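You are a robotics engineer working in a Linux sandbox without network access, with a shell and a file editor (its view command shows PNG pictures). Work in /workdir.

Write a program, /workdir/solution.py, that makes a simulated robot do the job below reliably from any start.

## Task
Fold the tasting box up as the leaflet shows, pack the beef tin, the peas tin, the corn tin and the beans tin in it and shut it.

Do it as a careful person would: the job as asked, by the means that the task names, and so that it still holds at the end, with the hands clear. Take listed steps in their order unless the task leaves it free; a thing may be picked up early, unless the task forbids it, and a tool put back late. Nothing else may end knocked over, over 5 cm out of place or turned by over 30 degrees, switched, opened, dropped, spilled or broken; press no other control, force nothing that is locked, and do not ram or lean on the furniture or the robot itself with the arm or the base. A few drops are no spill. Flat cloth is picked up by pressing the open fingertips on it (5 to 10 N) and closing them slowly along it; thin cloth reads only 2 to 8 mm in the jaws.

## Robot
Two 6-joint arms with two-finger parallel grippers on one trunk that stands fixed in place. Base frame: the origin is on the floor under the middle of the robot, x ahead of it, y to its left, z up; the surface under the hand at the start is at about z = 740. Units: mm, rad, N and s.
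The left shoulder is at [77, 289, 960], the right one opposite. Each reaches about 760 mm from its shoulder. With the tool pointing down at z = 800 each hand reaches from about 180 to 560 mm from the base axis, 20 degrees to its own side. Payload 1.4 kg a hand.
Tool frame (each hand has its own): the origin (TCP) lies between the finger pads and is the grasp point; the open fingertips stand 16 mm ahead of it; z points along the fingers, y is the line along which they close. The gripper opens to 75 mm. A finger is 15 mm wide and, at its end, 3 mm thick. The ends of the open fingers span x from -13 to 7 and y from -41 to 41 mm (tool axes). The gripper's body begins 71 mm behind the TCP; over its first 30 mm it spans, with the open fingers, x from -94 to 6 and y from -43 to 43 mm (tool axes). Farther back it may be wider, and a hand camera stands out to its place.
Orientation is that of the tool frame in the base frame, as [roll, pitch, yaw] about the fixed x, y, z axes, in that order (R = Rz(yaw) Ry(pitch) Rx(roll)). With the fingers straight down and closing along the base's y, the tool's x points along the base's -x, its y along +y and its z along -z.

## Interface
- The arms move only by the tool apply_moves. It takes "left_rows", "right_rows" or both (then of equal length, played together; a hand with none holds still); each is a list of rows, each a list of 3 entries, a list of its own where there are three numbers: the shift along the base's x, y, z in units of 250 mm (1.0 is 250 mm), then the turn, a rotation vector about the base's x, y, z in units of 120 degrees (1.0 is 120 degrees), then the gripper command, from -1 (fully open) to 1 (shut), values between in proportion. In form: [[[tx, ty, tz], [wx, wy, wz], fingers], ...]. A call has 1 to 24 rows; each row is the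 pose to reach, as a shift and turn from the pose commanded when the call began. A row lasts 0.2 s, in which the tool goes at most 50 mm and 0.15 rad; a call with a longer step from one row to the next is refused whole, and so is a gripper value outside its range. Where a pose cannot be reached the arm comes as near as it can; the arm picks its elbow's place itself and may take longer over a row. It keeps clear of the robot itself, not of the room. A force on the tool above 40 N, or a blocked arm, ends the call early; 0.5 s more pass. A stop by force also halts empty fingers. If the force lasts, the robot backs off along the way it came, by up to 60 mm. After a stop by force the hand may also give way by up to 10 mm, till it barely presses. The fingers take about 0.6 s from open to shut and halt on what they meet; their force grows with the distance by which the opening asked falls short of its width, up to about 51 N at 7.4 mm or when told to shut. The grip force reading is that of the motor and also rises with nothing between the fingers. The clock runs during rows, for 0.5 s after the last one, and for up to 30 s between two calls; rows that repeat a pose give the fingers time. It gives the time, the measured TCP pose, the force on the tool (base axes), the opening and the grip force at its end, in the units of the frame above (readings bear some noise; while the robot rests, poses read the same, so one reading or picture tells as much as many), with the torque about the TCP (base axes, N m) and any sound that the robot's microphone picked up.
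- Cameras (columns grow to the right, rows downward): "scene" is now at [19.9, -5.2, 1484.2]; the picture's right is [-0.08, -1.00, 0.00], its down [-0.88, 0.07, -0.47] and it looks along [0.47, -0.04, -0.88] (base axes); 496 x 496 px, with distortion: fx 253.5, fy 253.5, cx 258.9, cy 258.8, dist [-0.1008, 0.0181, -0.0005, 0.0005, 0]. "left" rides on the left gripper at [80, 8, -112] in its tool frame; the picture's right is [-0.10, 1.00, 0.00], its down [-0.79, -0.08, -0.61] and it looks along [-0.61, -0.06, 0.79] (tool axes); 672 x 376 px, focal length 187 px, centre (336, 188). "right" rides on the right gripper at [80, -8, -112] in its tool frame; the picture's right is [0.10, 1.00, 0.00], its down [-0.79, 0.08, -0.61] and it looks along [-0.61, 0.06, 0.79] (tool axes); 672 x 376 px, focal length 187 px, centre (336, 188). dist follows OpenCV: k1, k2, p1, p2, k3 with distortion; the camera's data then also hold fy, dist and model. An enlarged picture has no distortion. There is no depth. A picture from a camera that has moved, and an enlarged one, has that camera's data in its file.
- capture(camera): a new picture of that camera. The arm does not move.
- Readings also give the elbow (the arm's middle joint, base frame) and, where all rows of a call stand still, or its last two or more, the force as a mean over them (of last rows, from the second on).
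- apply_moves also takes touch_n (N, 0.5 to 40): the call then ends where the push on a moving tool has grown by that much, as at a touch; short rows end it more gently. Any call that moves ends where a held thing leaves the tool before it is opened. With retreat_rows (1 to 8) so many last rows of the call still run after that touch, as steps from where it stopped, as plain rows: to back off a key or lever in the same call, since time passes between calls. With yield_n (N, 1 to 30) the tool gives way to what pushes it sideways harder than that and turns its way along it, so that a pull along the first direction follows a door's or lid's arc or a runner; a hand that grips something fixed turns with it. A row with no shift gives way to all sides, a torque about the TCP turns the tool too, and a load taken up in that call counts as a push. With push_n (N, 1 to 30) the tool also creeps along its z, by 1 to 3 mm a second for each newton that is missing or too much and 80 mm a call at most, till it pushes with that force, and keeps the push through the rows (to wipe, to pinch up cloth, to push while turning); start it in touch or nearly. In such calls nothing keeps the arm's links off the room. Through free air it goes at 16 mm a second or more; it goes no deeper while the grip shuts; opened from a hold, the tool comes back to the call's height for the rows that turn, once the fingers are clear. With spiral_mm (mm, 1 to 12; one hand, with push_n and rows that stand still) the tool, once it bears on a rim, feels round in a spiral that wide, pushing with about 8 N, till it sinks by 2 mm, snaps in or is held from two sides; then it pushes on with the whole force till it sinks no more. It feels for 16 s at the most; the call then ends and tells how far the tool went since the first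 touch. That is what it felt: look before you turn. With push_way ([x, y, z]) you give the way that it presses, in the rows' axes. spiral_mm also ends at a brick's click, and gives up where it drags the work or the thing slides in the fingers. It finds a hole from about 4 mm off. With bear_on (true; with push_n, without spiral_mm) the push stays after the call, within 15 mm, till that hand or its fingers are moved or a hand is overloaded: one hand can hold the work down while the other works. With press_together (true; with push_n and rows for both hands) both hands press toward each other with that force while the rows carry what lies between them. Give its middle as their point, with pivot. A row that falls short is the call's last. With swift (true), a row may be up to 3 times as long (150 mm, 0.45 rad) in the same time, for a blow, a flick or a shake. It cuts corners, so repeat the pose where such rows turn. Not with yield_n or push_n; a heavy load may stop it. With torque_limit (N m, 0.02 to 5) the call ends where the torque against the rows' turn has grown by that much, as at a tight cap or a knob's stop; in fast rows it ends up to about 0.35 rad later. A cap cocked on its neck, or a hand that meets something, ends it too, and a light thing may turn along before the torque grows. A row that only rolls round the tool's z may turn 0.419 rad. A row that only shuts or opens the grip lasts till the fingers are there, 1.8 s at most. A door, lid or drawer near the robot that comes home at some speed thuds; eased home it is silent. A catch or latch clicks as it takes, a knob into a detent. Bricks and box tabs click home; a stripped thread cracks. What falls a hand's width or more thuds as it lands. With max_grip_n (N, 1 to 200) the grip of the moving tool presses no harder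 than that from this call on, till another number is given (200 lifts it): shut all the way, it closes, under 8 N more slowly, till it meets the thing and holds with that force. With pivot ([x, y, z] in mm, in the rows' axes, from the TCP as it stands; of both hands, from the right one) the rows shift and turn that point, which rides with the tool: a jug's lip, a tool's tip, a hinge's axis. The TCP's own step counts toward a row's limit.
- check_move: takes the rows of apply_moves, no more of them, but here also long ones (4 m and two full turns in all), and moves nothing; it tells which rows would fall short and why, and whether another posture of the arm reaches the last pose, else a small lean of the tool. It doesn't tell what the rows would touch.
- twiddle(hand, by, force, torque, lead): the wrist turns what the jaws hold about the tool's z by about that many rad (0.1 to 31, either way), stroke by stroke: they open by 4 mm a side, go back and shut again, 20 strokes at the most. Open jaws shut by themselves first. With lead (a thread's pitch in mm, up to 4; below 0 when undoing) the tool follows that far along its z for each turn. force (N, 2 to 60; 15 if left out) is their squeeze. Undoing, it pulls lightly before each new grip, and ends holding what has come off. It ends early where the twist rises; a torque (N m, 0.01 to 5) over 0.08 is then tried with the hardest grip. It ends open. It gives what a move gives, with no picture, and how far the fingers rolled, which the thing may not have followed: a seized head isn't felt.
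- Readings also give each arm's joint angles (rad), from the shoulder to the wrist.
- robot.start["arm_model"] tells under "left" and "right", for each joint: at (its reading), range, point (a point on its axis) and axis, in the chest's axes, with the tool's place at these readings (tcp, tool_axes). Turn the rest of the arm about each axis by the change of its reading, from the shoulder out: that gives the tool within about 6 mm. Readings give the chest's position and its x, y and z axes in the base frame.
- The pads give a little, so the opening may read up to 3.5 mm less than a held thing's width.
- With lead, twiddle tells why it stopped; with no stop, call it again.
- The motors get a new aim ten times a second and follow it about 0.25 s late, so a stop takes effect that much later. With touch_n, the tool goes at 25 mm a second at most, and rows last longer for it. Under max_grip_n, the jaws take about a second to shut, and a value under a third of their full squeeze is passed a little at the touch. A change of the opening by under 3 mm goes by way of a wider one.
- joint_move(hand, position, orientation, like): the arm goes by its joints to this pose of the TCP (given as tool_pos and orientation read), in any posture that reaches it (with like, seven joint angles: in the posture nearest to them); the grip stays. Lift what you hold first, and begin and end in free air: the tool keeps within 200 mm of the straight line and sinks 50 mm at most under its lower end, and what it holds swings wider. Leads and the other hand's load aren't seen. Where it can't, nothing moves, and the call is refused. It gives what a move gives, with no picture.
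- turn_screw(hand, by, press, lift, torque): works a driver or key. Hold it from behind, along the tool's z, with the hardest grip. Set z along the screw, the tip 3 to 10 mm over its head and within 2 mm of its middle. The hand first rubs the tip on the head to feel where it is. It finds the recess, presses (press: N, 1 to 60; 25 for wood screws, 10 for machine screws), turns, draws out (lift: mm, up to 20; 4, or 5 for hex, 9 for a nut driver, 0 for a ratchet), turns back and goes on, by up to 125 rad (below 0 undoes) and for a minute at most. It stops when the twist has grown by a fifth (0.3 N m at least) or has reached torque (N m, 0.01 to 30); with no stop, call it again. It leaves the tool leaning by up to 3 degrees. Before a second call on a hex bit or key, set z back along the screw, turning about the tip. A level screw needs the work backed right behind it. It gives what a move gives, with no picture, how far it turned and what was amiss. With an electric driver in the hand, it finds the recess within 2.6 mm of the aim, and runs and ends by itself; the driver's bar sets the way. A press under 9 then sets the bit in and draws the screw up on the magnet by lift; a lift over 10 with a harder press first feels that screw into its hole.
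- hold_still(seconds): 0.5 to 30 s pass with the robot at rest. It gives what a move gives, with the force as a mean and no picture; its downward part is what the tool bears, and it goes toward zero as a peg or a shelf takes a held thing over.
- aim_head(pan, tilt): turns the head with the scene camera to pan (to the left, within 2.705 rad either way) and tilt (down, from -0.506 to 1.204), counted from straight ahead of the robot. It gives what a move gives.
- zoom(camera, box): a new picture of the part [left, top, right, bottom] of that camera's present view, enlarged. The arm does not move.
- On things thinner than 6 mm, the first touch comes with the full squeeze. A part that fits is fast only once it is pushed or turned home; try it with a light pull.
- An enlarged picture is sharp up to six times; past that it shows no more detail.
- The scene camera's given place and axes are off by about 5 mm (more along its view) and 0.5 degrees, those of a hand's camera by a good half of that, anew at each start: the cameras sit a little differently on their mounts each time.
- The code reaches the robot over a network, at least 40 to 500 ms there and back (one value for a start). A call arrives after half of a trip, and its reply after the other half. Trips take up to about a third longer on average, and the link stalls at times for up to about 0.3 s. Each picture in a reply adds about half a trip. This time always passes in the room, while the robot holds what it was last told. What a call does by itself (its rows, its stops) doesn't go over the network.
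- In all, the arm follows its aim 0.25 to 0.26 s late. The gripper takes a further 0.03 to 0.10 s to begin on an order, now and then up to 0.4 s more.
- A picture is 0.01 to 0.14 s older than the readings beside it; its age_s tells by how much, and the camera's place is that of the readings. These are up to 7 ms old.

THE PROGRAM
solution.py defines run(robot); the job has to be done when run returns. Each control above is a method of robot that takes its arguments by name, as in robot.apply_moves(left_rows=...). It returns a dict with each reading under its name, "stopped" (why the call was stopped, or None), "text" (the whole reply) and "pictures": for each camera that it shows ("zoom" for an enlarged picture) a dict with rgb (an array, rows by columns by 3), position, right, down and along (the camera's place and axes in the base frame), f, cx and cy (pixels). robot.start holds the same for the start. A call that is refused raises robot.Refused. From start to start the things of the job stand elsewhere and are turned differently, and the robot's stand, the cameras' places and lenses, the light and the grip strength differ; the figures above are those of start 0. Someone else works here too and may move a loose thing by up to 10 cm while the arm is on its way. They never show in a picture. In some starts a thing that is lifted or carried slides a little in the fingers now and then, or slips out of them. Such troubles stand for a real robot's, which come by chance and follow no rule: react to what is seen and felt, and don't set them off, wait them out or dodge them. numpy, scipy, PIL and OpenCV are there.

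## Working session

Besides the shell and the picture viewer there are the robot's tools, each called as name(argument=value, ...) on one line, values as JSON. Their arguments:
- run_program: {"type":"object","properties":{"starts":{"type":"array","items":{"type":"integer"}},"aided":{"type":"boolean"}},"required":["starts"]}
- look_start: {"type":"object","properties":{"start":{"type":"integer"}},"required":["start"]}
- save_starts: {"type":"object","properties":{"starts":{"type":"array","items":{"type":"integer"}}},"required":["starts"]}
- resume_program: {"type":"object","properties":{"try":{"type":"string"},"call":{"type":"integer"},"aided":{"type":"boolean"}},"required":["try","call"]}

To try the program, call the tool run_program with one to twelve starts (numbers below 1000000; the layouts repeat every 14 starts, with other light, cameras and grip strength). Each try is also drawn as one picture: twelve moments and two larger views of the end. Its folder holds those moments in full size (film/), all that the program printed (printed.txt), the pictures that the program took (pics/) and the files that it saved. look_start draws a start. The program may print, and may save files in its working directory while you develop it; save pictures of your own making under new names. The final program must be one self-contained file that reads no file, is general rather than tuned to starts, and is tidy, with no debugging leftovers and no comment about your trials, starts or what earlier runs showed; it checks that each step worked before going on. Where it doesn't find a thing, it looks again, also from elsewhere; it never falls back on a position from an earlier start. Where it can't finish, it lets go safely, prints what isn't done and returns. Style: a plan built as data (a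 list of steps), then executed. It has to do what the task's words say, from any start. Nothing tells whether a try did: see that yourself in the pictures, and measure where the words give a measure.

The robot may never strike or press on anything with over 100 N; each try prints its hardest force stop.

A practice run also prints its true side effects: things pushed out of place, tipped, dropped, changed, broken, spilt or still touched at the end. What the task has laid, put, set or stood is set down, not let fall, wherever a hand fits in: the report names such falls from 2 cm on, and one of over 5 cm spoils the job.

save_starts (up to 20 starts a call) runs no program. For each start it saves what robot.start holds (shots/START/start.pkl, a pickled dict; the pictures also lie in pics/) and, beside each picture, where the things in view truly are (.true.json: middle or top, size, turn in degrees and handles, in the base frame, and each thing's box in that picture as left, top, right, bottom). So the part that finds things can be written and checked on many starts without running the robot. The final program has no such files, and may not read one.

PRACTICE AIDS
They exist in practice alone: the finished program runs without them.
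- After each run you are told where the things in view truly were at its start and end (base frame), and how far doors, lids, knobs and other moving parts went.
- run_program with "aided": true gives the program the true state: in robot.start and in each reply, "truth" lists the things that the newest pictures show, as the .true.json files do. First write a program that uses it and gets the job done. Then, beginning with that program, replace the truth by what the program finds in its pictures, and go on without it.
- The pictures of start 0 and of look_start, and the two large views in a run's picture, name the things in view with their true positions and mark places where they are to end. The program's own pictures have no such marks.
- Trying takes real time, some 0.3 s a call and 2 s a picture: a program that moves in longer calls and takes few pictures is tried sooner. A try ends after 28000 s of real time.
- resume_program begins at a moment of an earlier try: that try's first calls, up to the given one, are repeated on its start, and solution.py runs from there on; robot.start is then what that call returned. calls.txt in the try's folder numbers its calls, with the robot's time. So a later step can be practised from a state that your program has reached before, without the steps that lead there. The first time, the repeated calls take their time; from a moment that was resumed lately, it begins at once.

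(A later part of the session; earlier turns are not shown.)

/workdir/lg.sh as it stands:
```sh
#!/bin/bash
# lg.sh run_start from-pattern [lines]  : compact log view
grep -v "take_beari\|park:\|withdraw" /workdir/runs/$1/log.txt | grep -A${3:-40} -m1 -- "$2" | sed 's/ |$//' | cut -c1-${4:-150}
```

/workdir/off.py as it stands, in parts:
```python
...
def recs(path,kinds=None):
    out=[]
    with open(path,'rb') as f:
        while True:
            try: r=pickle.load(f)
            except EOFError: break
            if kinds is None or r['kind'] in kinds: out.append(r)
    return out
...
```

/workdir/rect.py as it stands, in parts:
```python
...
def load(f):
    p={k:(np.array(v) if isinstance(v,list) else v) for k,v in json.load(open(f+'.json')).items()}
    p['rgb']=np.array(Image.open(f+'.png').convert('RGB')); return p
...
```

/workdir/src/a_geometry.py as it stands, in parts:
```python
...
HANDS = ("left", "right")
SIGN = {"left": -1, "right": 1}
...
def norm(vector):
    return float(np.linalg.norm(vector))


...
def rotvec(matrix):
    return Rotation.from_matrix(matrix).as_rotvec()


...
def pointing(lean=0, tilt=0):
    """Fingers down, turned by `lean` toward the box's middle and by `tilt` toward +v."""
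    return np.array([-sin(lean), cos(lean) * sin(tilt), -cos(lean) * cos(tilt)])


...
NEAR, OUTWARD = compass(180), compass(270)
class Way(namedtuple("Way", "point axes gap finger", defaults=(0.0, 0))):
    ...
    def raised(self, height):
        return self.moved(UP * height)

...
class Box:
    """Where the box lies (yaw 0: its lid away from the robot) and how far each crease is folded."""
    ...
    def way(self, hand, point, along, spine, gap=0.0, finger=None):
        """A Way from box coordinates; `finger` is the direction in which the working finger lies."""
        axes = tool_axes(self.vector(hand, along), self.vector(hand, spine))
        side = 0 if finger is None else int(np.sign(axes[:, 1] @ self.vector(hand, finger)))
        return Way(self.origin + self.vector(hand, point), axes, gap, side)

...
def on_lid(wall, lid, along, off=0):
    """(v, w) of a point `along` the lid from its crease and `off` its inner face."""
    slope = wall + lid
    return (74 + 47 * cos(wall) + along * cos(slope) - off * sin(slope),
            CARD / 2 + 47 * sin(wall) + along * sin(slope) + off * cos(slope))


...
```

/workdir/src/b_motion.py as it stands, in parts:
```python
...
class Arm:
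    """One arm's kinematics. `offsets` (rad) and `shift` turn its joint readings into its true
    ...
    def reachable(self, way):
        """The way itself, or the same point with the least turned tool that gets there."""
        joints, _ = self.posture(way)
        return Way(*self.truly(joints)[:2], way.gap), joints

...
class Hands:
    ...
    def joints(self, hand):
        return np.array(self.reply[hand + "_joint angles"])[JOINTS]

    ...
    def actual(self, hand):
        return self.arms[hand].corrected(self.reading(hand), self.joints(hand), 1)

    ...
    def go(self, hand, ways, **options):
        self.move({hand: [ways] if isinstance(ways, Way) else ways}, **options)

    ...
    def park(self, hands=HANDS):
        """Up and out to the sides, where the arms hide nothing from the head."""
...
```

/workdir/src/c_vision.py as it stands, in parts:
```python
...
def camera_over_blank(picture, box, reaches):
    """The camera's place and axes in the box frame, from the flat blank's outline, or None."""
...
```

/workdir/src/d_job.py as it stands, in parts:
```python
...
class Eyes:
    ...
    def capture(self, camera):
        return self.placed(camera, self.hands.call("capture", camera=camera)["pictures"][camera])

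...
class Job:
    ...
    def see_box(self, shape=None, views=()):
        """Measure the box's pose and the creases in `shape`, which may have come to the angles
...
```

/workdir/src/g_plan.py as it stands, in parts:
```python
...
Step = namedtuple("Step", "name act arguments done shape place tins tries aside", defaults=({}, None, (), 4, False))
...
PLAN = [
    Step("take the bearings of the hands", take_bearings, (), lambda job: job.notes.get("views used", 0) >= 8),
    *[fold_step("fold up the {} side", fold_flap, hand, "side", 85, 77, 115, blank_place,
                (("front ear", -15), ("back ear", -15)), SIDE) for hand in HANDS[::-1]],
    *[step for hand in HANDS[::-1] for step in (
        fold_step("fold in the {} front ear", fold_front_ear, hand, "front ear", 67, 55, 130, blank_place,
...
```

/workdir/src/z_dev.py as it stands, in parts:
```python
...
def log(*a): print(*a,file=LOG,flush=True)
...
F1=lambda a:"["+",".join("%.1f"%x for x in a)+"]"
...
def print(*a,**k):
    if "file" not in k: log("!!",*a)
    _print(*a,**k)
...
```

```bash
cd /workdir; ./lg.sh 069_start5 "=== shut the" 55 135; ./lg.sh 069_start0 "=== shut the" 12 135;
```

```text
=== shut the lid (call 1004, 1584 s real, 1067 s robot)
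[1006] shut_lid:1479 r p[34,241,157] e[2,-3,0] F[0,1,2] o0
[1008] shut_lid:1480 r p[10,265,111] e[0,0,6] F[0,0,1] o0
[1010] shut_lid:1480 r p[11,263,103] e[1,-2,2] F[2,-1,1] o0
[1012] shut_lid:1480 r p[7,272,110] e[-2,5,6] F[1,-2,2] o0
[1014] shut_lid:1481 r p[11,236,115] e[1,1,-3] F[-3,7,1] o0 | BW=30 TK=72
[1016] shut_lid:1484 r p[9,186,155] e[-1,4,-2] F[-2,3,0] o0 | RBE=86 BW=46 LID=4 LBE=86 box[358,-14,0]
[1018] shut_lid:1484 r p[10,140,179] e[0,3,0] F[-3,6,1] o0 | BW=60 LID=6 TK=71
[1020] shut_lid:1484 r p[8,99,193] e[-2,3,0] F[-3,4,2] o14 | RBE=88 BW=69 LID=9 LBE=88 TK=82
[1022] shut_lid:1484 r p[9,57,192] e[-1,1,0] F[-2,3,2] o30 | BW=82 LID=11 TK=86
[1024] shut_lid:1484 r p[9,27,182] e[-1,1,1] F[-2,4,1] o40 | RBE=90 BW=90 LID=15 LBE=90 TK=89
[1025] SEE [356.2,-14.0,0.0] d[-1.8,0.0,0.0] mis0.3 BW=81/90 LID=27/15 TK=68/89 RW=98/91 4s
[1027] shut_lid:1484 r p[10,-6,159] e[0,-1,0] F[-2,2,1] o40 | LID=29 TK=90
[1029] shut_lid:1484 r p[10,-31,130] e[0,-2,-1] F[-2,1,2] o40 | LID=43
[1031] shut_lid:1484 r p[10,-45,104] e[0,-3,0] F[1,-1,3] o40 | LID=56 TK=87
[1032] SEE [356.2,-14.5,0.0] d[-2.8,-0.5,0.0] mis0.1 BW=94/90 LID=54/56 TK=68/87 RW=98/91 4s
[1034] shut_lid:1490 l p[0,89,15] e[0,-3,1] F[-4,-4,1] o0
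[1036] shut_lid:1491 l p[0,88,10] e[0,2,0] F[2,3,1] o0
[1038] shut_lid:1491 l p[0,88,10] e[0,4,0] F[1,4,0] o0
[1040] shut_lid:1491 l p[0,88,10] e[0,6,0] F[2,6,1] o0
[1042] shut_lid:1492 l p[3,95,-2] e[3,13,-12] F[-1,2,6] o0
[1043] SEE [356.2,-14.5,0.0] d[-2.8,-0.5,0.0] mis0.1 TK=68/88 RW=98/91 1s
[1045] shut_lid:1499 r p[8,-51,95] e[2,-2,0] F[1,0,2] o40 | LID=61 TK=81
[1047] shut_lid:1499 r p[9,-47,87] e[3,-5,-2] F[2,-4,1] o40 | LID=65 TK=88
[1049] shut_lid:1499 r p[7,-44,89] e[1,-5,-2] F[1,-3,0] o40 | LID=63 TK=94
[1051] shut_lid:1499 r p[7,-39,84] e[1,-7,-2] F[1,-4,2] o40 | TK=105
[1053] shut_lid:1499 r p[7,-38,83] e[1,-7,-2] F[2,-5,2] o40 | LID=65 TK=107
[1055] shut_lid:1499 r p[7,-40,71] e[1,-7,0] F[0,-3,5] o40 | LID=71 TK=110
[1057] shut_lid:1499 r p[7,-41,67] e[1,-7,-1] F[0,-3,4] o40 | LID=74
[1059] shut_lid:1499 r p[7,-44,58] e[1,-7,0] F[1,-2,4] o40 | LID=79 TK=107
[1061] shut_lid:1505 r p[6,-45,58] e[-1,-3,-1] F[-2,1,1] o40
[1063] shut_lid:1508 l p[-58,112,71] e[-1,-9,-17] F[2,4,0] o0 | BW=88 LID=81 TK=104
[1067] SEE [355.8,-14.8,-0.1] d[-3.2,0.2,-0.1] mis1.5 BW=94/88 LID=82/83 TK=68/101 RW=98/91 2s
[1069] shut_lid:1512 r p[5,-40,64] e[-5,8,5] F[2,-1,2] o40 | TK=92 box[365,-14,0] beef[404,23,3] peas[340,24,3] corn[404,-52,3] beans[3
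[1071] shut_lid:1512 r p[6,-39,67] e[-4,9,4] F[1,-1,2] o40
[1073] shut_lid:1512 r p[6,-38,67] e[-4,9,2] F[1,-2,2] o40
[1075] shut_lid:1512 r p[8,-36,67] e[-2,7,0] F[1,-3,2] o40 | LID=86
[1077] shut_lid:1512 r p[8,-37,62] e[-2,4,1] F[1,-2,2] o40 | LID=89 TK=90
[1079] shut_lid:1514 r p[8,-38,59] e[-2,3,2] F[0,-3,2] o40 | LID=91
[1081] shut_lid:1514 r p[9,-38,57] e[-1,3,3] F[0,1,3] o40 | TK=88
[1083] shut_lid:1514 r p[9,-38,55] e[-1,2,3] F[-1,-1,2] o40 | LID=93
[1085] shut_lid:1517 r p[11,-40,73] e[1,0,-4] F[0,-1,-1] o40
[1092] side_view:850 r p[183,-23,72] e[3,-3,2] F[0,0,1] o0
[1097] SEE [362.0,-13.2,-0.6] d[-3.0,0.8,-0.6] mis0.7 BW=94/87 LID=88/93 TK=72/86 RW=98/91 7s
!! The box is folded, packed and shut.
spent {'apply_moves': 1164, 'joint_move': 59, 'aim_head': 1, 'capture': 21, 'zoom': 97, 'check_move': 3} cpu 116
END call 1097, 1712 s real {'RFE': 90, 'RS': 90, 'LFE': 90, 'RBE': 89, 'LS': 89, 'WT': 88, 'FW': 89, 'IW': 91, 'BW': 87, 'RW': 91, 'LID
=== shut the lid (call 1100, 1712 s real, 1280 s robot)
[1102] shut_lid:1479 r p[36,241,148] e[4,-5,-7] F[-1,3,-1] o0
[1104] shut_lid:1480 r p[11,263,106] e[1,-3,3] F[-1,2,0] o0
[1106] shut_lid:1480 r p[9,269,105] e[0,0,4] F[1,-2,0] o0 | BW=26 TK=71
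[1108] shut_lid:1480 r p[10,268,103] e[0,1,3] F[2,-4,0] o0 | TK=68 box[349,-17,3]
[1110] shut_lid:1481 r p[7,245,124] e[-3,9,10] F[3,-5,0] o0 | BW=20 TK=88 box[322,-13,0] beef[361,23,3] peas[298,26,3] corn[363,-50,3] 
[1112] shut_lid:1484 r p[10,182,150] e[0,0,-5] F[0,1,-2] o0 | LBE=84 BW=35 TK=66 box[309,-11,-1] beef[349,24,3] peas[285,28,3] corn[350
[1114] shut_lid:1484 r p[9,135,176] e[-1,-2,-2] F[-2,5,0] o0
[1116] shut_lid:1484 r p[10,94,188] e[0,-1,-3] F[-2,4,1] o15
[1118] shut_lid:1484 r p[9,54,188] e[-1,-3,-2] F[-2,4,0] o30
[1120] shut_lid:1484 r p[10,24,178] e[0,-2,-2] F[-2,3,0] o40
[1126] SEE [312.5,-9.2,179.9] d[3.5,1.8,180.9] mis1.1 BW=100/35 LID=73/0 TK=-10/66 LBE=93/84 LW=120/95 RBE=91/85 RW=98/91 46s
[1128] shut_lid:1484 r p[4,-11,158] e[1,-1,2] F[0,1,0] o40
```

```bash
cd /workdir; grep -n "SEE\|CAL" runs/069_start0/log.txt | cut -c1-170 | sed -n '1,3p;38,60p'; grep -A22 "=== fold the tuck" runs/069_start0/log.txt | cut -c1-140 | tail -19; ls runs/069_start0/pics | tail -30 | tr '\n' ' '
```

```text
3:[10] SEE [468.8,-85.0,-33.4] d[1.8,3.0,0.6] mis0.7  3s
5:[15] SEE [468.8,-85.0,-33.3] d[1.8,3.0,0.7] mis0.7  2s
51:[96] SEE [411.2,-10.2,-8.2] d[1.2,2.8,0.8] mis0.6 RS=0/0 3s
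423:[815] SEE [337.2,-5.0,0.4] d[2.2,2.0,0.4] mis0.5 LW=26/18 2s
440:[850] SEE [337.2,-4.5,0.2] d[2.2,1.5,0.2] mis0.5 LW=96/96 2s
445:[857] SEE [337.0,-4.0,0.2] d[2.0,3.0,0.2] mis0.4  2s
461:[890] SEE [347.5,-11.5,1.8] d[2.5,1.5,-0.2] mis0.5 BW=31/32 RW=98/91 2s
466:[897] SEE [347.8,-10.8,1.5] d[2.8,2.2,-0.5] mis0.5 RW=98/91 2s
484:[934] SEE [349.8,-14.0,1.5] d[2.8,1.0,-0.5] mis0.4 BW=29/79 TK=68/66 RW=98/91 5s
509:[974] SEE [350.8,-13.0,1.1] d[2.8,2.0,0.1] mis0.4 LBE=93/83 RW=98/91 1s
535:[1017] SEE [349.5,-12.8,1.2] d[2.5,2.2,0.2] mis0.4 LBE=93/83 RW=98/91 1s
559:[1057] SEE [353.5,-15.2,3.1] d[2.5,1.8,0.1] mis0.4 LBE=93/83 RBE=91/84 RW=98/91 1s
583:[1099] SEE [352.8,-15.5,3.0] d[2.8,1.5,0.0] mis0.4 LBE=93/83 RBE=91/84 RW=98/91 1s
596:[1126] SEE [312.5,-9.2,179.9] d[3.5,1.8,180.9] mis1.1 BW=100/35 LID=73/0 TK=-10/66 LBE=93/84 LW=120/95 RBE=91/85 RW=98/91 46s
601:[1135] SEE [312.0,-9.2,179.7] d[3.0,1.8,180.7] mis1.1 BW=100/35 LID=71/0 TK=-10/66 LBE=93/84 LW=120/95 RBE=91/85 RW=98/91 3s
[897] SEE [347.8,-10.8,1.5] d[2.8,2.2,-0.5] mis0.5 RW=98/91 2s
[899] fold_tuck:1336 r p[55,219,150] e[1,-3,2] F[0,0,2] o75 |
[901] fold_tuck:1337 r p[32,243,87] e[2,-4,0] F[3,-7,0] o75 |
[903] fold_tuck:1338 r p[30,84,193] e[0,7,-1] F[-1,3,0] o37 | BW=78 LID=7 TK=2
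[905] fold_tuck:1340 r p[28,102,198] e[-2,9,5] F[2,-4,1] o25 | BW=75
[907] fold_tuck:1340 r p[33,87,189] e[1,2,-1] F[-2,5,2] o25 | BW=78
[909] fold_tuck:1340 r p[30,92,195] e[1,3,2] F[2,-5,-3] o25 |
[911] fold_tuck:1341 r p[30,91,196] e[1,2,3] F[3,-4,-1] o2 | TK=6 box[346,-15,2]
[913] fold_tuck:1343 r p[30,114,190] e[1,0,3] F[2,4,4] o2 | LID=12 TK=30
[915] fold_tuck:1343 r p[30,151,173] e[1,2,2] F[2,2,2] o2 | LID=8 TK=63
[917] fold_tuck:1343 r p[30,179,151] e[1,1,4] F[2,0,3] o2 | LID=6 TK=87
[919] fold_tuck:1343 r p[30,198,133] e[1,2,4] F[-1,0,2] o2 | TK=103
[921] fold_tuck:1343 r p[30,205,122] e[1,2,4] F[1,1,2] o2 | LID=4 TK=116
[923] fold_tuck:1343 r p[30,212,110] e[1,2,5] F[0,1,3] o2 | TK=127
[925] fold_tuck:1344 r p[30,211,109] e[0,1,3] F[0,1,1] o70 | LID=-1 TK=66
[927] fold_tuck:1346 r p[43,195,171] e[0,1,4] F[0,-1,-2] o70 |
[929] withdraw:1580 l p[-41,-22,103] e[10,6,0] F[0,-1,-2] o0 |
[931] park:435 l p[-438,-85,180] e[6,1,0] F[2,-3,-1] o0 r p[419,-108,179] e[2,1,-1] F[-1,-2,-1] o70 |
[934] SEE [349.8,-14.0,1.5] d[2.8,1.0,-0.5] mis0.4 BW=29/79 TK=68/66 RW=98/91 5s
783_zoom.json 783_zoom.png 790_zoom.json 790_zoom.png 845_zoom.json 845_zoom.png 846_zoom.json 846_zoom.png 847_zoom.json 847_zoom.png 864_zoom.json 864_zoom.png 871_zoom.json 871_zoom.png 907_zoom.json 907_zoom.png 914_zoom.json 914_zoom.png 948_zoom.json 948_zoom.png 955_zoom.json 955_zoom.png 993_zoom.json 993_zoom.png 994_zoom.json 994_zoom.png 995_zoom.json 995_zoom.png 998_left.json 998_left.png 
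```

```bash
cd /workdir; cat > r2.py <<'E'
from off import *
st=pickle.load(open('shots/0/start.pkl','rb'))
arm={h:Arm(st['arm_model'][h],np.array(st['chest position'])) for h in HANDS}
def got(box,hand,way):
    r,j=arm[hand].reachable(way); z=box.axes.T@r.axes[:,2]*(SIGN[hand],1,1); y=box.axes.T@r.axes[:,1]; y=y*np.sign(y[1])
    return 'lean%.0f tilt%.0f face%.0f miss%.1f'%(np.degrees(np.arcsin(-z[0])),np.degrees(np.arctan2(z[1],-z[2])),np.degrees(np.arcsin(y[2])),norm(r.point-way.tip))
if __name__=='__main__':
  for x,y in ((345,0),(362,15),(375,0)):
    box=Box(x,y,0); print(x,y)
    for lean,tilt,u in ((20,22,30),(35,15,40),(45,10,45)):
        v,w=on_lid(28,0,175); below=24
        print('  hook',lean,tilt,got(box,'right',box.way('right',(u,v+below*np.tan(np.radians(tilt))+14,w-below),pointing(lean,tilt),OUTWARD,75,finger=(0,1,0))))
    for lean,tilt,u in ((22,22,10),(40,10,40),(48,6,40)):
        print('  shut',lean,tilt,[got(box,'right',box.way('right',(u,v,w),pointing(lean,tilt),OUTWARD,0)) for v,w in ((262,112),(236,115))])
E
python3 r2.py
```

```text
345 0
  hook 20 22 lean20 tilt22 face22 miss0.0
  hook 35 15 lean35 tilt15 face15 miss0.0
  hook 45 10 lean45 tilt10 face10 miss0.0
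  shut 22 22 ['lean22 tilt22 face22 miss0.0', 'lean22 tilt22 face22 miss0.0']
  shut 40 10 ['lean40 tilt10 face10 miss0.0', 'lean40 tilt10 face10 miss0.0']
  shut 48 6 ['lean48 tilt6 face6 miss0.0', 'lean48 tilt6 face6 miss0.0']
362 15
  hook 20 22 lean20 tilt22 face22 miss0.0
  hook 35 15 lean35 tilt15 face15 miss0.0
  hook 45 10 lean45 tilt10 face10 miss0.0
  shut 22 22 ['lean23 tilt24 face24 miss0.1', 'lean22 tilt22 face22 miss0.0']
  shut 40 10 ['lean41 tilt14 face13 miss0.1', 'lean40 tilt10 face10 miss0.0']
  shut 48 6 ['lean49 tilt12 face9 miss0.1', 'lean48 tilt6 face6 miss0.0']
375 0
  hook 20 22 lean20 tilt22 face22 miss0.0
  hook 35 15 lean35 tilt15 face15 miss0.0
  hook 45 10 lean45 tilt10 face10 miss0.1
  shut 22 22 ['lean23 tilt25 face25 miss0.1', 'lean22 tilt22 face22 miss0.0']
  shut 40 10 ['lean41 tilt17 face14 miss0.1', 'lean40 tilt10 face10 miss0.0']
  shut 48 6 ['lean49 tilt15 face11 miss0.2', 'lean48 tilt8 face7 miss0.0']
```

```bash
cd /workdir; sed -n '484,596p' runs/069_start0/log.txt | grep "BW=\|TK=\|LID=" | cut -c1-170; grep -n "shut_lid:14[78]" runs/069_start0/log.txt | head -3; tail -n +1095 runs/069_start0/calls.txt | head -18 | cut -c1-250; ls runs/069_start0/film; grep CAL runs/069_start0/log.txt; python3 -c "
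import pickle,numpy as np
c=pickle.load(open('data/cals.pkl','rb'))
for k,v in c.items(): print(k[:30],np.round(np.degrees(v['arms']['right'][0]),1),np.round(v['arms']['right'][1]))"
```

```text
[934] SEE [349.8,-14.0,1.5] d[2.8,1.0,-0.5] mis0.4 BW=29/79 TK=68/66 RW=98/91 5s
[938] pack_tin:1423 l p[-235,45,66] e[0,-1,2] F[-1,-1,1] o75 | BW=29
[1106] shut_lid:1480 r p[9,269,105] e[0,0,4] F[1,-2,0] o0 | BW=26 TK=71
[1108] shut_lid:1480 r p[10,268,103] e[0,1,3] F[2,-4,0] o0 | TK=68 box[349,-17,3]
[1110] shut_lid:1481 r p[7,245,124] e[-3,9,10] F[3,-5,0] o0 | BW=20 TK=88 box[322,-13,0] beef[361,23,3] peas[298,26,3] corn[363,-50,3] beans[299,-52,3]
[1112] shut_lid:1484 r p[10,182,150] e[0,0,-5] F[0,1,-2] o0 | LBE=84 BW=35 TK=66 box[309,-11,-1] beef[349,24,3] peas[285,28,3] corn[350,-48,3] beans[285,-49,3]
[1126] SEE [312.5,-9.2,179.9] d[3.5,1.8,180.9] mis1.1 BW=100/35 LID=73/0 TK=-10/66 LBE=93/84 LW=120/95 RBE=91/85 RW=98/91 46s
586:[1102] shut_lid:1479 r p[36,241,148] e[4,-5,-7] F[-1,3,-1] o0 |
587:[1104] shut_lid:1480 r p[11,263,106] e[1,-3,3] F[-1,2,0] o0 |
588:[1106] shut_lid:1480 r p[9,269,105] e[0,0,4] F[1,-2,0] o0 | BW=26 TK=71
1095 1275.3 s apply_moves
1096 1275.6 s check_move
1097 1279.4 s apply_moves
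1098 1280.4 s joint_move
1099 1280.6 s zoom
1100 1281.4 s zoom
1101 1282.8 s check_move
1102 1288.1 s apply_moves
1103 1288.4 s check_move
1104 1289.7 s apply_moves
1105 1290.1 s check_move
1106 1291.2 s apply_moves
1107 1291.6 s check_move
1108 1292.7 s apply_moves
1109 1293.0 s check_move
1110 1294.8 s apply_moves
1111 1295.1 s check_move
1112 1297.4 s apply_moves
00_0s.png
01_42s.png
02_88s.png
03_142s.png
04_229s.png
05_361s.png
06_498s.png
07_649s.png
08_803s.png
09_989s.png
10_1218s.png
11_1382s.png
[0.23, 0.16, 0.0, 1.57, 1.41,  [-0.4 -0.1  0.1  5.1 -1.5  0.5] [  9.   1. -12.]
[0.23, 0.16, 0.0, 1.57, 1.4, 1 [-0.3  0.1 -0.3 -0.4 -0.7  0.8] [-4. -1. -7.]
[0.47, 0.15, 0.0, 1.53, 1.45,  [ 0.3  0.  -0.4  1.   1.6  1.7] [ 0.  1. -5.]
[0.71, 0.18, 0.0, 1.47, 1.49,  [-0.3 -0.5  0.3 -1.1  0.9  0.2] [-12.   5.  -6.]
[0.58, 0.34, 0.0, 1.54, 1.26,  [ 0.2 -0.3  0.4 -4.6 -0.3 -0.7] [-16.   1.   0.]
[0.27, 0.41, 0.0, 1.43, 1.3, 1 [-0.9 -0.1  0.3  0.2 -1.9  0. ] [-0. -5. -3.]
[-0.76, 0.42, 0.0, 1.42, 1.29, [ 0.3 -0.6  0.1  1.6  3.   0.5] [ 1. 12. -9.]
[0.79, 0.33, 0.0, 1.54, 1.26,  [-0.3 -0.4  0.  -2.8 -0.8 -0.7] [-22.  -2.  -3.]
```

```bash
cd /workdir; cat > r3.py <<'E'
from r2 import *
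import r2
c=pickle.load(open('data/cals.pkl','rb'))
for k,v in list(c.items())[3:5]+list(c.items())[7:]:
    a=arm['right']; a.offsets,a.shift,a.mount=map(np.array,v['arms']['right']); box=Box(353,-15,3); print(k[:20])
    for lean,tilt,u in ((22,22,10),(40,10,40),(48,6,40),(55,0,50)):
        print('  shut',lean,tilt,[got(box,'right',box.way('right',(u,v,w),pointing(lean,tilt),OUTWARD,0)) for v,w in ((269,105),(250,112),(236,115))])
    for lean,tilt,u in ((20,22,30),(35,15,40),(45,10,45)):
        v,w=on_lid(28,0,175); below=24
        print('  hook',lean,tilt,got(box,'right',box.way('right',(u,v+below*np.tan(np.radians(tilt))+14,w-below),pointing(lean,tilt),OUTWARD,75,finger=(0,1,0))))
E
python3 r3.py
```

```text
[0.71, 0.18, 0.0, 1.
  shut 22 22 ['lean23 tilt24 face24 miss0.1', 'lean22 tilt22 face22 miss0.0', 'lean22 tilt22 face22 miss0.0']
  shut 40 10 ['lean41 tilt18 face15 miss0.2', 'lean41 tilt13 face12 miss0.1', 'lean40 tilt10 face10 miss0.0']
  shut 48 6 ['lean49 tilt17 face11 miss0.2', 'lean49 tilt12 face9 miss0.1', 'lean48 tilt8 face7 miss0.0']
  shut 55 0 ['lean57 tilt17 face6 miss0.2', 'lean56 tilt11 face4 miss0.2', 'lean56 tilt7 face3 miss0.1']
  hook 20 22 lean20 tilt22 face22 miss0.0
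  hook 35 15 lean35 tilt15 face15 miss0.0
  hook 45 10 lean45 tilt10 face10 miss0.1
[0.58, 0.34, 0.0, 1.
  shut 22 22 ['lean23 tilt25 face25 miss0.1', 'lean22 tilt22 face22 miss0.0', 'lean22 tilt22 face22 miss0.0']
  shut 40 10 ['lean41 tilt19 face16 miss0.2', 'lean41 tilt14 face13 miss0.1', 'lean40 tilt11 face11 miss0.0']
  shut 48 6 ['lean49 tilt18 face12 miss0.2', 'lean49 tilt13 face9 miss0.1', 'lean48 tilt9 face8 miss0.1']
  shut 55 0 ['lean57 tilt18 face7 miss0.2', 'lean56 tilt12 face5 miss0.2', 'lean56 tilt8 face3 miss0.1']
  hook 20 22 lean20 tilt22 face22 miss0.0
  hook 35 15 lean35 tilt15 face15 miss0.0
  hook 45 10 lean45 tilt11 face11 miss0.6
[0.79, 0.33, 0.0, 1.
  shut 22 22 ['lean24 tilt27 face26 miss0.1', 'lean23 tilt23 face23 miss0.0', 'lean22 tilt22 face22 miss0.0']
  shut 40 10 ['lean42 tilt21 face17 miss0.2', 'lean41 tilt16 face14 miss0.1', 'lean40 tilt13 face12 miss0.1']
  shut 48 6 ['lean50 tilt20 face13 miss0.2', 'lean49 tilt15 face10 miss0.1', 'lean49 tilt11 face9 miss0.1']
  shut 55 0 ['lean57 tilt21 face8 miss0.3', 'lean56 tilt15 face5 miss0.2', 'lean56 tilt10 face4 miss0.1']
  hook 20 22 lean20 tilt22 face22 miss0.1
  hook 35 15 lean35 tilt16 face16 miss0.5
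  hook 45 10 lean45 tilt13 face12 miss1.5
```

```bash
cd /workdir; cat > x4.py <<'E'

def probe(job):
    hands,eyes=job.hands,job.eyes; blank=job.see_box(); B=Box(353,-15,3)
    P=[((9,269,105),22,22,OUTWARD,0),((10,236,115),22,21,OUTWARD,0),((40,262,110),48,8,OUTWARD,0),((40,215,135),45,8,OUTWARD,0),((30,250,85),20,22,OUTWARD,75),((40,250,85),35,15,OUTWARD,75),
       ((10,140,180),22,20,OUTWARD,0),((10,57,192),22,20,OUTWARD,30),((30,93,195),20,2,OUTWARD,24),((30,210,110),20,73,OUTWARD,0),((10,-31,130),22,20,OUTWARD,40),((8,-40,70),22,20,OUTWARD,40),((8,-38,60),22,-22,OUTWARD,40),((81,51,133),0,62,NEAR,0)]
    for k,(p,lean,tilt,spine,gap) in enumerate(P):
        way=B.way("right",p,pointing(lean,tilt),spine,gap)
        hands.go("right",way if k else [way.raised(60),way],rest=2); pic=eyes.capture("right"); tool=hands.actual("right")
        seen=camera_over_blank(pic,blank,(28,16,8,4,3))
        if seen is None: log("PROBE",p,lean,tilt,"none"); continue
        turn=blank.axes@seen[1]@pic.axes.T; tip=blank.origin+blank.axes@seen[0]+turn@(tool.point-pic.position)
        log("PROBE",p,lean,tilt,"tip err",F1(B.axes.T@(tip-tool.point)),"rot",F1(np.degrees(B.axes.T@rotvec(turn))),"q",F1(np.degrees(hands.joints("right"))))
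    hands.park(); job.notes["probed"]=1
PLAN[1:]=[Step("probe",probe,(),lambda job:"probed" in job.notes,tries=1)]
E
./mk.py cals=1 exp=x4.py
```

```text
(no output)
```

run_program(starts=[0,10,2], aided=true)

```text
start 0: the program ran to its end; ended at 64 s after 45 calls; force stops 0; side effects: none; picture: runs/070_start0/film.png
truly, at the start (base frame, mm): tasting box middle [467.0, -88.0, 741.0], turned -124.0 degrees; beef tin middle [390.0, 220.0, 750.0], turned 71.0 degrees; tasting box inside top [469.0, -89.0, 743.0], turned -124.0 degrees; peas tin middle [533.0, 219.0, 750.0], turned 160.0 degrees; corn tin middle [274.0, -228.0, 750.0], turned -139.0 degrees; beans tin middle [407.0, -279.0, 750.0], turned -158.0 degrees; tasting box right front ear middle [323.0, -124.0, 741.0], turned to -0.0 degrees (shut 90.0, open 0.0); tasting box right side middle [406.0, -180.0, 741.0], turned to 0.0 degrees (shut 90.0, open 0.0); tasting box inner wall middle [342.0, -4.0, 741.0], turned to 0.0 degrees (shut 90.0, open 0.0); tasting box front wall middle [386.0, -34.0, 741.0], turned to -0.0 degrees (shut 90.0, open 0.0); tasting box wall top middle [364.0, -19.0, 741.0], turned to -0.0 degrees (shut 90.0, open 0.0); tasting box left front ear middle [445.0, 59.0, 741.0], turned to -0.0 degrees (shut 90.0, open 0.0); tasting box right back ear middle [487.0, -234.0, 741.0], turned to 0.0 degrees (shut 90.0, open 0.0); tasting box back wall middle [549.0, -143.0, 741.0], turned to -0.0 degrees (shut 90.0, open 0.0); tasting box left side middle [529.0, 3.0, 741.0], turned to 0.0 degrees (shut 90.0, open 0.0); tasting box right lid wing middle [573.0, -279.0, 741.0], turned to 0.0 degrees (shut 90.0, open 0.0)
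truly, at the end (base frame, mm): tasting box middle [467.0, -88.0, 741.0], turned -124.0 degrees; beef tin middle [390.0, 220.0, 750.0], turned 71.0 degrees; tasting box inside top [469.0, -89.0, 743.0], turned -124.0 degrees; peas tin middle [533.0, 219.0, 750.0], turned 160.0 degrees; corn tin middle [274.0, -228.0, 750.0], turned -139.0 degrees; beans tin middle [407.0, -279.0, 750.0], turned -158.0 degrees; tasting box right side middle [406.0, -180.0, 741.0], turned to 0.0 degrees (shut 90.0, open 0.0); tasting box right back ear middle [487.0, -234.0, 741.0], turned to 0.0 degrees (shut 90.0, open 0.0); tasting box right front ear middle [323.0, -124.0, 741.0], turned to -0.0 degrees (shut 90.0, open 0.0); tasting box right lid wing middle [573.0, -279.0, 741.0], turned to 0.0 degrees (shut 90.0, open 0.0); cup bracket middle [559.0, -655.0, 744.0], turned -90.0 degrees; catch beaker middle [616.0, -540.0, 779.0], turned -90.0 degrees
truly, parts that move: tasting box right front ear turns from 90 (shut) to 0 (open) degrees: -0 at the start, -0 to -0 on the way, -0 at the end; tasting box right side turns from 90 (shut) to 0 (open) degrees: 0 at the start, 0 to 0 on the way, 0 at the end; tasting box inner wall turns from 90 (shut) to 0 (open) degrees: 0 at the start, 0 to 0 on the way, 0 at the end; tasting box front wall turns from 90 (shut) to 0 (open) degrees: -0 at the start, -0 to -0 on the way, -0 at the end; tasting box wall top turns from 90 (shut) to 0 (open) degrees: -0 at the start, -0 to -0 on the way, -0 at the end; tasting box left front ear turns from 90 (shut) to 0 (open) degrees: -0 at the start, -0 to -0 on the way, -0 at the end; tasting box right back ear turns from 90 (shut) to 0 (open) degrees: 0 at the start, 0 to 0 on the way, 0 at the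 end; tasting box back wall turns from 90 (shut) to 0 (open) degrees: -0 at the start, -0 to -0 on the way, -0 at the end
The box is folded, packed and shut.

start 10: the program ran to its end; ended at 56 s after 45 calls; force stops 0; side effects: none; picture: runs/070_start10/film.png
truly, at the start (base frame, mm): tasting box middle [403.0, 40.0, 741.0], turned -86.0 degrees; beef tin middle [214.0, 257.0, 750.0], turned 88.0 degrees; tasting box inside top [405.0, 40.0, 743.0], turned -86.0 degrees; peas tin middle [488.0, 292.0, 750.0], turned 14.0 degrees; corn tin middle [229.0, -272.0, 750.0], turned -59.0 degrees; beans tin middle [345.0, -193.0, 750.0], turned -159.0 degrees; tasting box right front ear middle [311.0, -77.0, 741.0], turned to -0.0 degrees (shut 90.0, open 0.0); tasting box right side middle [410.0, -70.0, 741.0], turned to 0.0 degrees (shut 90.0, open 0.0); tasting box left front ear middle [296.0, 143.0, 741.0], turned to -0.0 degrees (shut 90.0, open 0.0); tasting box right back ear middle [507.0, -63.0, 741.0], turned to 0.0 degrees (shut 90.0, open 0.0); tasting box left side middle [396.0, 150.0, 741.0], turned to 0.0 degrees (shut 90.0, open 0.0); tasting box front wall middle [306.0, 33.0, 741.0], turned to -0.0 degrees (shut 90.0, open 0.0); tasting box wall top middle [279.0, 31.0, 741.0], turned to -0.0 degrees (shut 90.0, open 0.0); tasting box inner wall middle [252.0, 30.0, 741.0], turned to 0.0 degrees (shut 90.0, open 0.0); tasting box back wall middle [501.0, 46.0, 741.0], turned to -0.0 degrees (shut 90.0, open 0.0); tasting box left back ear middle [493.0, 156.0, 741.0], turned to 0.0 degrees (shut 90.0, open 0.0)
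truly, at the end (base frame, mm): tasting box middle [403.0, 40.0, 741.0], turned -86.0 degrees; beef tin middle [214.0, 257.0, 750.0], turned 88.0 degrees; tasting box inside top [405.0, 40.0, 743.0], turned -86.0 degrees; peas tin middle [488.0, 292.0, 750.0], turned 14.0 degrees; corn tin middle [229.0, -272.0, 750.0], turned -59.0 degrees; beans tin middle [345.0, -193.0, 750.0], turned -159.0 degrees; cup bracket middle [509.0, -605.0, 744.0], turned -90.0 degrees; tasting box left front ear middle [296.0, 143.0, 741.0], turned to -0.0 degrees (shut 90.0, open 0.0); catch beaker middle [566.0, -490.0, 779.0], turned -90.0 degrees; tasting box left side middle [396.0, 150.0, 741.0], turned to 0.0 degrees (shut 90.0, open 0.0); tasting box right front ear middle [311.0, -77.0, 741.0], turned to -0.0 degrees (shut 90.0, open 0.0); tasting box left back ear middle [493.0, 156.0, 741.0], turned to 0.0 degrees (shut 90.0, open 0.0); tasting box right side middle [410.0, -70.0, 741.0], turned to 0.0 degrees (shut 90.0, open 0.0); tasting box wall top middle [279.0, 31.0, 741.0], turned to -0.0 degrees (shut 90.0, open 0.0); stand leg middle [681.0, -470.0, 813.0], turned 90.0 degrees; tasting box front wall middle [306.0, 33.0, 741.0], turned to -0.0 degrees (shut 90.0, open 0.0)
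truly, parts that move: tasting box right front ear turns from 90 (shut) to 0 (open) degrees: -0 at the start, -0 to -0 on the way, -0 at the end; tasting box right side turns from 90 (shut) to 0 (open) degrees: 0 at the start, 0 to 0 on the way, 0 at the end; tasting box left front ear turns from 90 (shut) to 0 (open) degrees: -0 at the start, -0 to -0 on the way, -0 at the end; tasting box right back ear turns from 90 (shut) to 0 (open) degrees: 0 at the start, 0 to 0 on the way, 0 at the end; tasting box left side turns from 90 (shut) to 0 (open) degrees: 0 at the start, 0 to 0 on the way, 0 at the end; tasting box front wall turns from 90 (shut) to 0 (open) degrees: -0 at the start, -0 to -0 on the way, -0 at the end; tasting box wall top turns from 90 (shut) to 0 (open) degrees: -0 at the start, -0 to -0 on the way, -0 at the end; tasting box inner wall turns from 90 (shut) to 0 (open) degrees: 0 at the start, 0 to 0 on the way, 0 at the end
The box is folded, packed and shut.

start 2: the program ran to its end; ended at 59 s after 45 calls; force stops 0; side effects: none; picture: runs/070_start2/film.png
truly, at the start (base frame, mm): tasting box middle [469.0, 47.0, 741.0], turned -73.0 degrees; beef tin middle [424.0, 276.0, 750.0], turned -141.0 degrees; tasting box inside top [470.0, 48.0, 743.0], turned -73.0 degrees; peas tin middle [556.0, 457.0, 750.0], turned 115.0 degrees; corn tin middle [488.0, -162.0, 750.0], turned -126.0 degrees; beans tin middle [650.0, -127.0, 750.0], turned -62.0 degrees; tasting box left side middle [436.0, 152.0, 741.0], turned to 0.0 degrees (shut 90.0, open 0.0); tasting box left front ear middle [341.0, 123.0, 741.0], turned to -0.0 degrees (shut 90.0, open 0.0); tasting box left back ear middle [529.0, 181.0, 741.0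], turned to 0.0 degrees (shut 90.0, open 0.0); tasting box front wall middle [375.0, 18.0, 741.0], turned to -0.0 degrees (shut 90.0, open 0.0); tasting box wall top middle [350.0, 10.0, 741.0], turned to -0.0 degrees (shut 90.0, open 0.0); tasting box inner wall middle [324.0, 2.0, 741.0], turned to 0.0 degrees (shut 90.0, open 0.0); tasting box back wall middle [562.0, 76.0, 741.0], turned to -0.0 degrees (shut 90.0, open 0.0); tasting box left lid wing middle [624.0, 200.0, 741.0], turned to 0.0 degrees (shut 90.0, open 0.0); tasting box lid middle [650.0, 104.0, 741.0], turned to 0.0 degrees (shut 90.0, open 0.0); tasting box right side middle [502.0, -58.0, 741.0], turned to 0.0 degrees (shut 90.0, open 0.0)
truly, at the end (base frame, mm): tasting box middle [469.0, 47.0, 741.0], turned -73.0 degrees; beef tin middle [424.0, 276.0, 750.0], turned -141.0 degrees; tasting box inside top [470.0, 48.0, 743.0], turned -73.0 degrees; peas tin middle [556.0, 457.0, 750.0], turned 115.0 degrees; corn tin middle [488.0, -162.0, 750.0], turned -126.0 degrees; beans tin middle [650.0, -127.0, 750.0], turned -62.0 degrees; tasting box left front ear middle [341.0, 123.0, 741.0], turned to -0.0 degrees (shut 90.0, open 0.0); tasting box left side middle [436.0, 152.0, 741.0], turned to 0.0 degrees (shut 90.0, open 0.0); cup bracket middle [609.0, -555.0, 744.0], turned -90.0 degrees; tasting box right front ear middle [406.0, -87.0, 741.0], turned to -0.0 degrees (shut 90.0, open 0.0); tasting box left back ear middle [529.0, 181.0, 741.0], turned to 0.0 degrees (shut 90.0, open 0.0); catch beaker middle [666.0, -440.0, 779.0], turned -90.0 degrees
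truly, parts that move: tasting box left side turns from 90 (shut) to 0 (open) degrees: 0 at the start, 0 to 0 on the way, 0 at the end; tasting box left front ear turns from 90 (shut) to 0 (open) degrees: -0 at the start, -0 to -0 on the way, -0 at the end; tasting box left back ear turns from 90 (shut) to 0 (open) degrees: 0 at the start, 0 to 0 on the way, 0 at the end; tasting box front wall turns from 90 (shut) to 0 (open) degrees: -0 at the start, -0 to -0 on the way, -0 at the end; tasting box wall top turns from 90 (shut) to 0 (open) degrees: -0 at the start, -0 to -0 on the way, -0 at the end; tasting box inner wall turns from 90 (shut) to 0 (open) degrees: 0 at the start, 0 to 0 on the way, 0 at the end; tasting box back wall turns from 90 (shut) to 0 (open) degrees: -0 at the start, -0 to -0 on the way, -0 at the end; tasting box left lid wing turns from 90 (shut) to 0 (open) degrees: 0 at the start, 0 to 0 on the way, 0 at the end
The box is folded, packed and shut.
```

```bash
cd /workdir; for s in 0 10 2; do echo $s; grep PROBE runs/070_start$s/log.txt | cut -c7-150; done
```

```text
0
(9, 269, 105) 22 22 none
(10, 236, 115) 22 21 tip err [-2.7,5.0,33.1] rot [5.4,2.4,-0.2] q [28.2,62.7,38.2,54.3,79.0,-65.7]
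(40, 262, 110) 48 8 none
(40, 215, 135) 45 8 tip err [3.2,-14.9,-2.7] rot [0.8,-0.1,-0.3] q [16.8,61.7,37.9,62.6,48.0,-70.1]
(30, 250, 85) 20 22 tip err [0.5,-6.9,-3.6] rot [-0.2,0.2,0.3] q [26.0,66.6,37.1,53.4,79.5,-67.7]
(40, 250, 85) 35 15 tip err [0.9,-6.9,2.5] rot [0.9,-0.0,-0.1] q [19.6,71.4,28.8,59.7,61.8,-70.4]
(10, 140, 180) 22 20 none
(10, 57, 192) 22 20 tip err [-0.6,-2.0,-1.9] rot [0.3,-0.3,-0.0] q [38.9,19.7,93.4,43.9,83.2,-55.5]
(30, 93, 195) 20 2 tip err [0.5,-0.7,-1.6] rot [0.1,-0.4,-0.1] q [30.7,43.4,50.6,78.5,74.4,-59.5]
(30, 210, 110) 20 73 tip err [0.6,5.3,-3.2] rot [-0.4,1.4,1.5] q [33.9,47.1,114.8,-50.5,99.7,-80.0]
(10, -31, 130) 22 20 tip err [0.4,1.1,-0.8] rot [0.2,-0.3,-0.2] q [48.4,9.7,120.9,24.2,88.8,-47.4]
(8, -40, 70) 22 20 tip err [0.5,2.3,0.5] rot [0.2,-0.3,-0.1] q [49.3,16.2,128.6,10.3,88.9,-46.6]
(8, -38, 60) 22 -22 tip err [-0.9,0.7,-1.0] rot [0.7,-0.3,0.0] q [36.1,43.7,84.6,61.4,60.9,-52.5]
(81, 51, 133) 0 62 tip err [2.0,2.4,1.0] rot [-0.1,0.2,0.5] q [41.4,9.6,140.2,-20.4,123.0,20.8]
10
(9, 269, 105) 22 22 tip err [0.8,-2.1,-2.0] rot [-0.2,-0.2,-0.3] q [27.3,72.6,21.1,57.3,77.7,-67.7]
(10, 236, 115) 22 21 tip err [1.0,-2.1,-1.3] rot [-0.1,-0.2,-0.2] q [28.8,57.4,47.9,46.6,77.7,-67.4]
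(40, 262, 110) 48 8 tip err [-0.4,-2.4,-0.3] rot [-0.2,-0.2,-0.1] q [15.4,75.4,17.5,61.4,44.8,-71.3]
(40, 215, 135) 45 8 tip err [-0.1,-2.6,-1.4] rot [-0.3,-0.2,-0.2] q [17.3,56.3,48.3,54.3,46.6,-71.9]
(30, 250, 85) 20 22 tip err [-1.5,-2.4,0.2] rot [-0.1,0.0,0.1] q [26.8,59.8,49.2,42.9,78.4,-69.5]
(40, 250, 85) 35 15 tip err [-0.1,-1.5,-0.3] rot [-0.1,-0.1,-0.2] q [20.0,61.6,46.6,45.0,60.2,-71.7]
(10, 140, 180) 22 20 tip err [-0.6,-1.2,-1.1] rot [-0.1,0.0,0.1] q [33.7,32.6,76.0,42.4,78.9,-63.0]
(10, 57, 192) 22 20 tip err [-0.3,0.2,-0.3] rot [-0.2,0.0,0.1] q [39.9,16.5,96.0,38.5,81.9,-57.3]
(30, 93, 195) 20 2 tip err [1.4,-0.2,-0.7] rot [0.1,-0.0,-0.0] q [31.5,38.6,57.7,70.9,72.4,-61.1]
(30, 210, 110) 20 73 tip err [0.1,1.5,1.4] rot [-0.3,0.4,0.2] q [35.2,44.1,119.7,-57.4,99.1,-81.9]
(10, -31, 130) 22 20 tip err [0.3,1.7,1.0] rot [-0.1,-0.1,0.1] q [50.2,6.2,123.5,19.8,87.7,-48.3]
(8, -40, 70) 22 20 tip err [0.9,2.6,1.5] rot [-0.1,0.1,0.1] q [51.3,12.5,131.6,6.3,87.8,-47.3]
(8, -38, 60) 22 -22 tip err [-0.3,1.5,-0.3] rot [0.4,0.1,0.2] q [37.0,39.9,90.1,54.0,58.6,-53.7]
(81, 51, 133) 0 62 tip err [0.5,-0.2,2.8] rot [0.1,0.3,0.2] q [43.1,6.0,142.8,-24.0,122.6,19.7]
2
(9, 269, 105) 22 22 tip err [-0.1,-0.5,-1.2] rot [-0.0,0.3,-0.1] q [29.0,73.6,18.7,57.3,81.2,-65.8]
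(10, 236, 115) 22 21 tip err [0.4,-0.5,-2.5] rot [-0.1,0.1,-0.1] q [30.3,59.0,45.7,47.3,81.2,-65.4]
(40, 262, 110) 48 8 tip err [-1.3,-1.0,1.0] rot [-0.0,0.1,-0.1] q [17.1,73.7,21.2,58.8,48.3,-68.7]
(40, 215, 135) 45 8 tip err [-0.4,-0.7,-0.1] rot [-0.2,0.0,-0.3] q [19.1,56.7,47.3,54.5,50.4,-69.4]
(30, 250, 85) 20 22 tip err [-1.4,-1.0,-0.1] rot [0.1,0.2,-0.0] q [28.5,61.1,46.8,44.2,81.9,-67.5]
(40, 250, 85) 35 15 tip err [-1.2,-1.2,0.6] rot [0.0,0.0,-0.2] q [21.7,62.6,44.6,46.0,63.7,-69.7]
(10, 140, 180) 22 20 tip err [-3.0,-1.3,-2.1] rot [-0.0,-0.0,-0.0] q [35.4,33.6,74.5,43.0,82.2,-60.7]
(10, 57, 192) 22 20 tip err [-2.1,-0.4,-1.9] rot [0.0,-0.1,-0.1] q [41.9,17.6,94.9,38.9,85.8,-55.0]
(30, 93, 195) 20 2 tip err [-0.6,1.0,-1.1] rot [0.1,0.0,-0.2] q [33.3,39.5,56.3,71.5,76.1,-58.8]
(30, 210, 110) 20 73 tip err [1.0,-0.1,2.8] rot [0.1,-0.0,0.5] q [37.1,45.0,118.0,-56.3,103.2,-80.2]
(10, -31, 130) 22 20 tip err [-0.8,2.1,-0.9] rot [0.2,-0.4,-0.3] q [51.8,7.9,121.7,20.4,91.7,-46.5]
(8, -40, 70) 22 20 tip err [0.0,2.7,0.7] rot [0.2,-0.4,-0.2] q [53.1,14.4,129.3,6.8,91.8,-45.0]
(8, -38, 60) 22 -22 tip err [-1.1,2.2,0.8] rot [0.5,-0.6,-0.1] q [39.1,41.0,88.4,54.4,62.2,-51.3]
(81, 51, 133) 0 62 tip err [1.6,-0.7,2.9] rot [0.1,-0.0,0.6] q [45.2,7.3,141.2,-23.0,127.0,22.0]
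```

```bash
cd /workdir; ls -la data data/* | head -60; cat keepcal.py; python3 - <<'E'
from off import *
for f in sorted(glob.glob('data/*/*.pkl')+glob.glob('data/*.pkl')):
    try: r=recs(f,['cal'])
    except Exception as e: continue
    if r: print(f,len(r[0]['pics']))
E
```

```text
-rw-r--r-- 1 agent agent     6021 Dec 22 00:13 data/cals.pkl
-rw-r--r-- 1 agent agent    17539 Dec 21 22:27 data/log062_0.txt
-rw-r--r-- 1 agent agent    27645 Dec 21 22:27 data/log062_10.txt
-rw-r--r-- 1 agent agent    10281 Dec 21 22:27 data/log062_3.txt
-rw-r--r-- 1 agent agent    11432 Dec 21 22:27 data/log062_5.txt
-rw-r--r-- 1 agent agent    14015 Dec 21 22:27 data/log062_9.txt
-rw-r--r-- 1 agent agent 51760824 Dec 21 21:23 data/rec060_0.pkl
-rw-r--r-- 1 agent agent 50495626 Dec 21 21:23 data/rec060_10.pkl
-rw-r--r-- 1 agent agent 23390629 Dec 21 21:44 data/rec061_0.pkl
-rw-r--r-- 1 agent agent 21473215 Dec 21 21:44 data/rec061_10.pkl
-rw-r--r-- 1 agent agent 19973657 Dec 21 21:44 data/rec061_3.pkl
-rw-r--r-- 1 agent agent 24409895 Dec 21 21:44 data/rec061_9.pkl
-rw-r--r-- 1 agent agent 22194232 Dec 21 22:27 data/rec062_0.pkl
-rw-r--r-- 1 agent agent 27751912 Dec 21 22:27 data/rec062_10.pkl
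-rw-r--r-- 1 agent agent 19287170 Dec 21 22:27 data/rec062_3.pkl
-rw-r--r-- 1 agent agent 19324500 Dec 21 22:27 data/rec062_5.pkl
-rw-r--r-- 1 agent agent 20929550 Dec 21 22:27 data/rec062_9.pkl
-rw-r--r-- 1 agent agent    78736 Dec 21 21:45 data/sights.pkl

data:
total 294148
drwxr-xr-x  3 agent agent     4096 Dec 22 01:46 .
drwxr-xr-x 10 agent agent     4096 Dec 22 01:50 ..
-rw-r--r--  1 agent agent     6021 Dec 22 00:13 cals.pkl
-rw-r--r--  1 agent agent    17539 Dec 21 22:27 log062_0.txt
-rw-r--r--  1 agent agent    27645 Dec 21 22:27 log062_10.txt
-rw-r--r--  1 agent agent    10281 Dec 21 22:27 log062_3.txt
-rw-r--r--  1 agent agent    11432 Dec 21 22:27 log062_5.txt
-rw-r--r--  1 agent agent    14015 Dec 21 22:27 log062_9.txt
drwxr-xr-x  2 agent agent     4096 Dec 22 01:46 r069
-rw-r--r--  1 agent agent 51760824 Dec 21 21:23 rec060_0.pkl
-rw-r--r--  1 agent agent 50495626 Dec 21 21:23 rec060_10.pkl
-rw-r--r--  1 agent agent 23390629 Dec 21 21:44 rec061_0.pkl
-rw-r--r--  1 agent agent 21473215 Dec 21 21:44 rec061_10.pkl
-rw-r--r--  1 agent agent 19973657 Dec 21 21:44 rec061_3.pkl
-rw-r--r--  1 agent agent 24409895 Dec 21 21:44 rec061_9.pkl
-rw-r--r--  1 agent agent 22194232 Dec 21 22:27 rec062_0.pkl
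-rw-r--r--  1 agent agent 27751912 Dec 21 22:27 rec062_10.pkl
-rw-r--r--  1 agent agent 19287170 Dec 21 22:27 rec062_3.pkl
-rw-r--r--  1 agent agent 19324500 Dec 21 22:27 rec062_5.pkl
-rw-r--r--  1 agent agent 20929550 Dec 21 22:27 rec062_9.pkl
-rw-r--r--  1 agent agent    78736 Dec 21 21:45 sights.pkl

data/r069:
total 187580
drwxr-xr-x 2 agent agent     4096 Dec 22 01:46 .
drwxr-xr-x 3 agent agent     4096 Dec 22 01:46 ..
-rw-r--r-- 1 agent agent 33007291 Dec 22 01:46 0.pkl
-rw-r--r-- 1 agent agent 20952698 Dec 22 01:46 1.pkl
-rw-r--r-- 1 agent agent 19151447 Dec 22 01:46 10.pkl
-rw-r--r-- 1 agent agent 28784053 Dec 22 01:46 2.pkl
-rw-r--r-- 1 agent agent 17796847 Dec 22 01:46 3.pkl
-rw-r--r-- 1 agent agent  2172967 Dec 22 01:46 4.pkl
-rw-r--r-- 1 agent agent 32860013 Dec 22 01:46 5.pkl
-rw-r--r-- 1 agent agent 19198602 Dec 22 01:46 8.pkl
-rw-r--r-- 1 agent agent 18124133 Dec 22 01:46 9.pkl
import glob,pickle,os,sys
C=pickle.load(open('data/cals.pkl','rb')) if os.path.exists('data/cals.pkl') else {}
for p in glob.glob(f'runs/{sys.argv[1]}_*/state.pkl'):
    f=open(p,'rb')
    try:
        while (st:=pickle.load(f))['notes'].get('views used',0)<8: pass
    except EOFError: continue
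    C[str([round(x,2) for x in st['model']['left']['at']+st['model']['right']['at']])]={k:st[k] for k in('arms','head')}
pickle.dump(C,open('data/cals.pkl','wb')); print(len(C))
data/rec060_0.pkl 31
data/rec060_10.pkl 31
data/rec061_0.pkl 31
data/rec061_10.pkl 31
data/rec061_3.pkl 31
data/rec061_9.pkl 31
data/rec062_0.pkl 31
data/rec062_10.pkl 31
data/rec062_3.pkl 31
data/rec062_5.pkl 31
data/rec062_9.pkl 31
```

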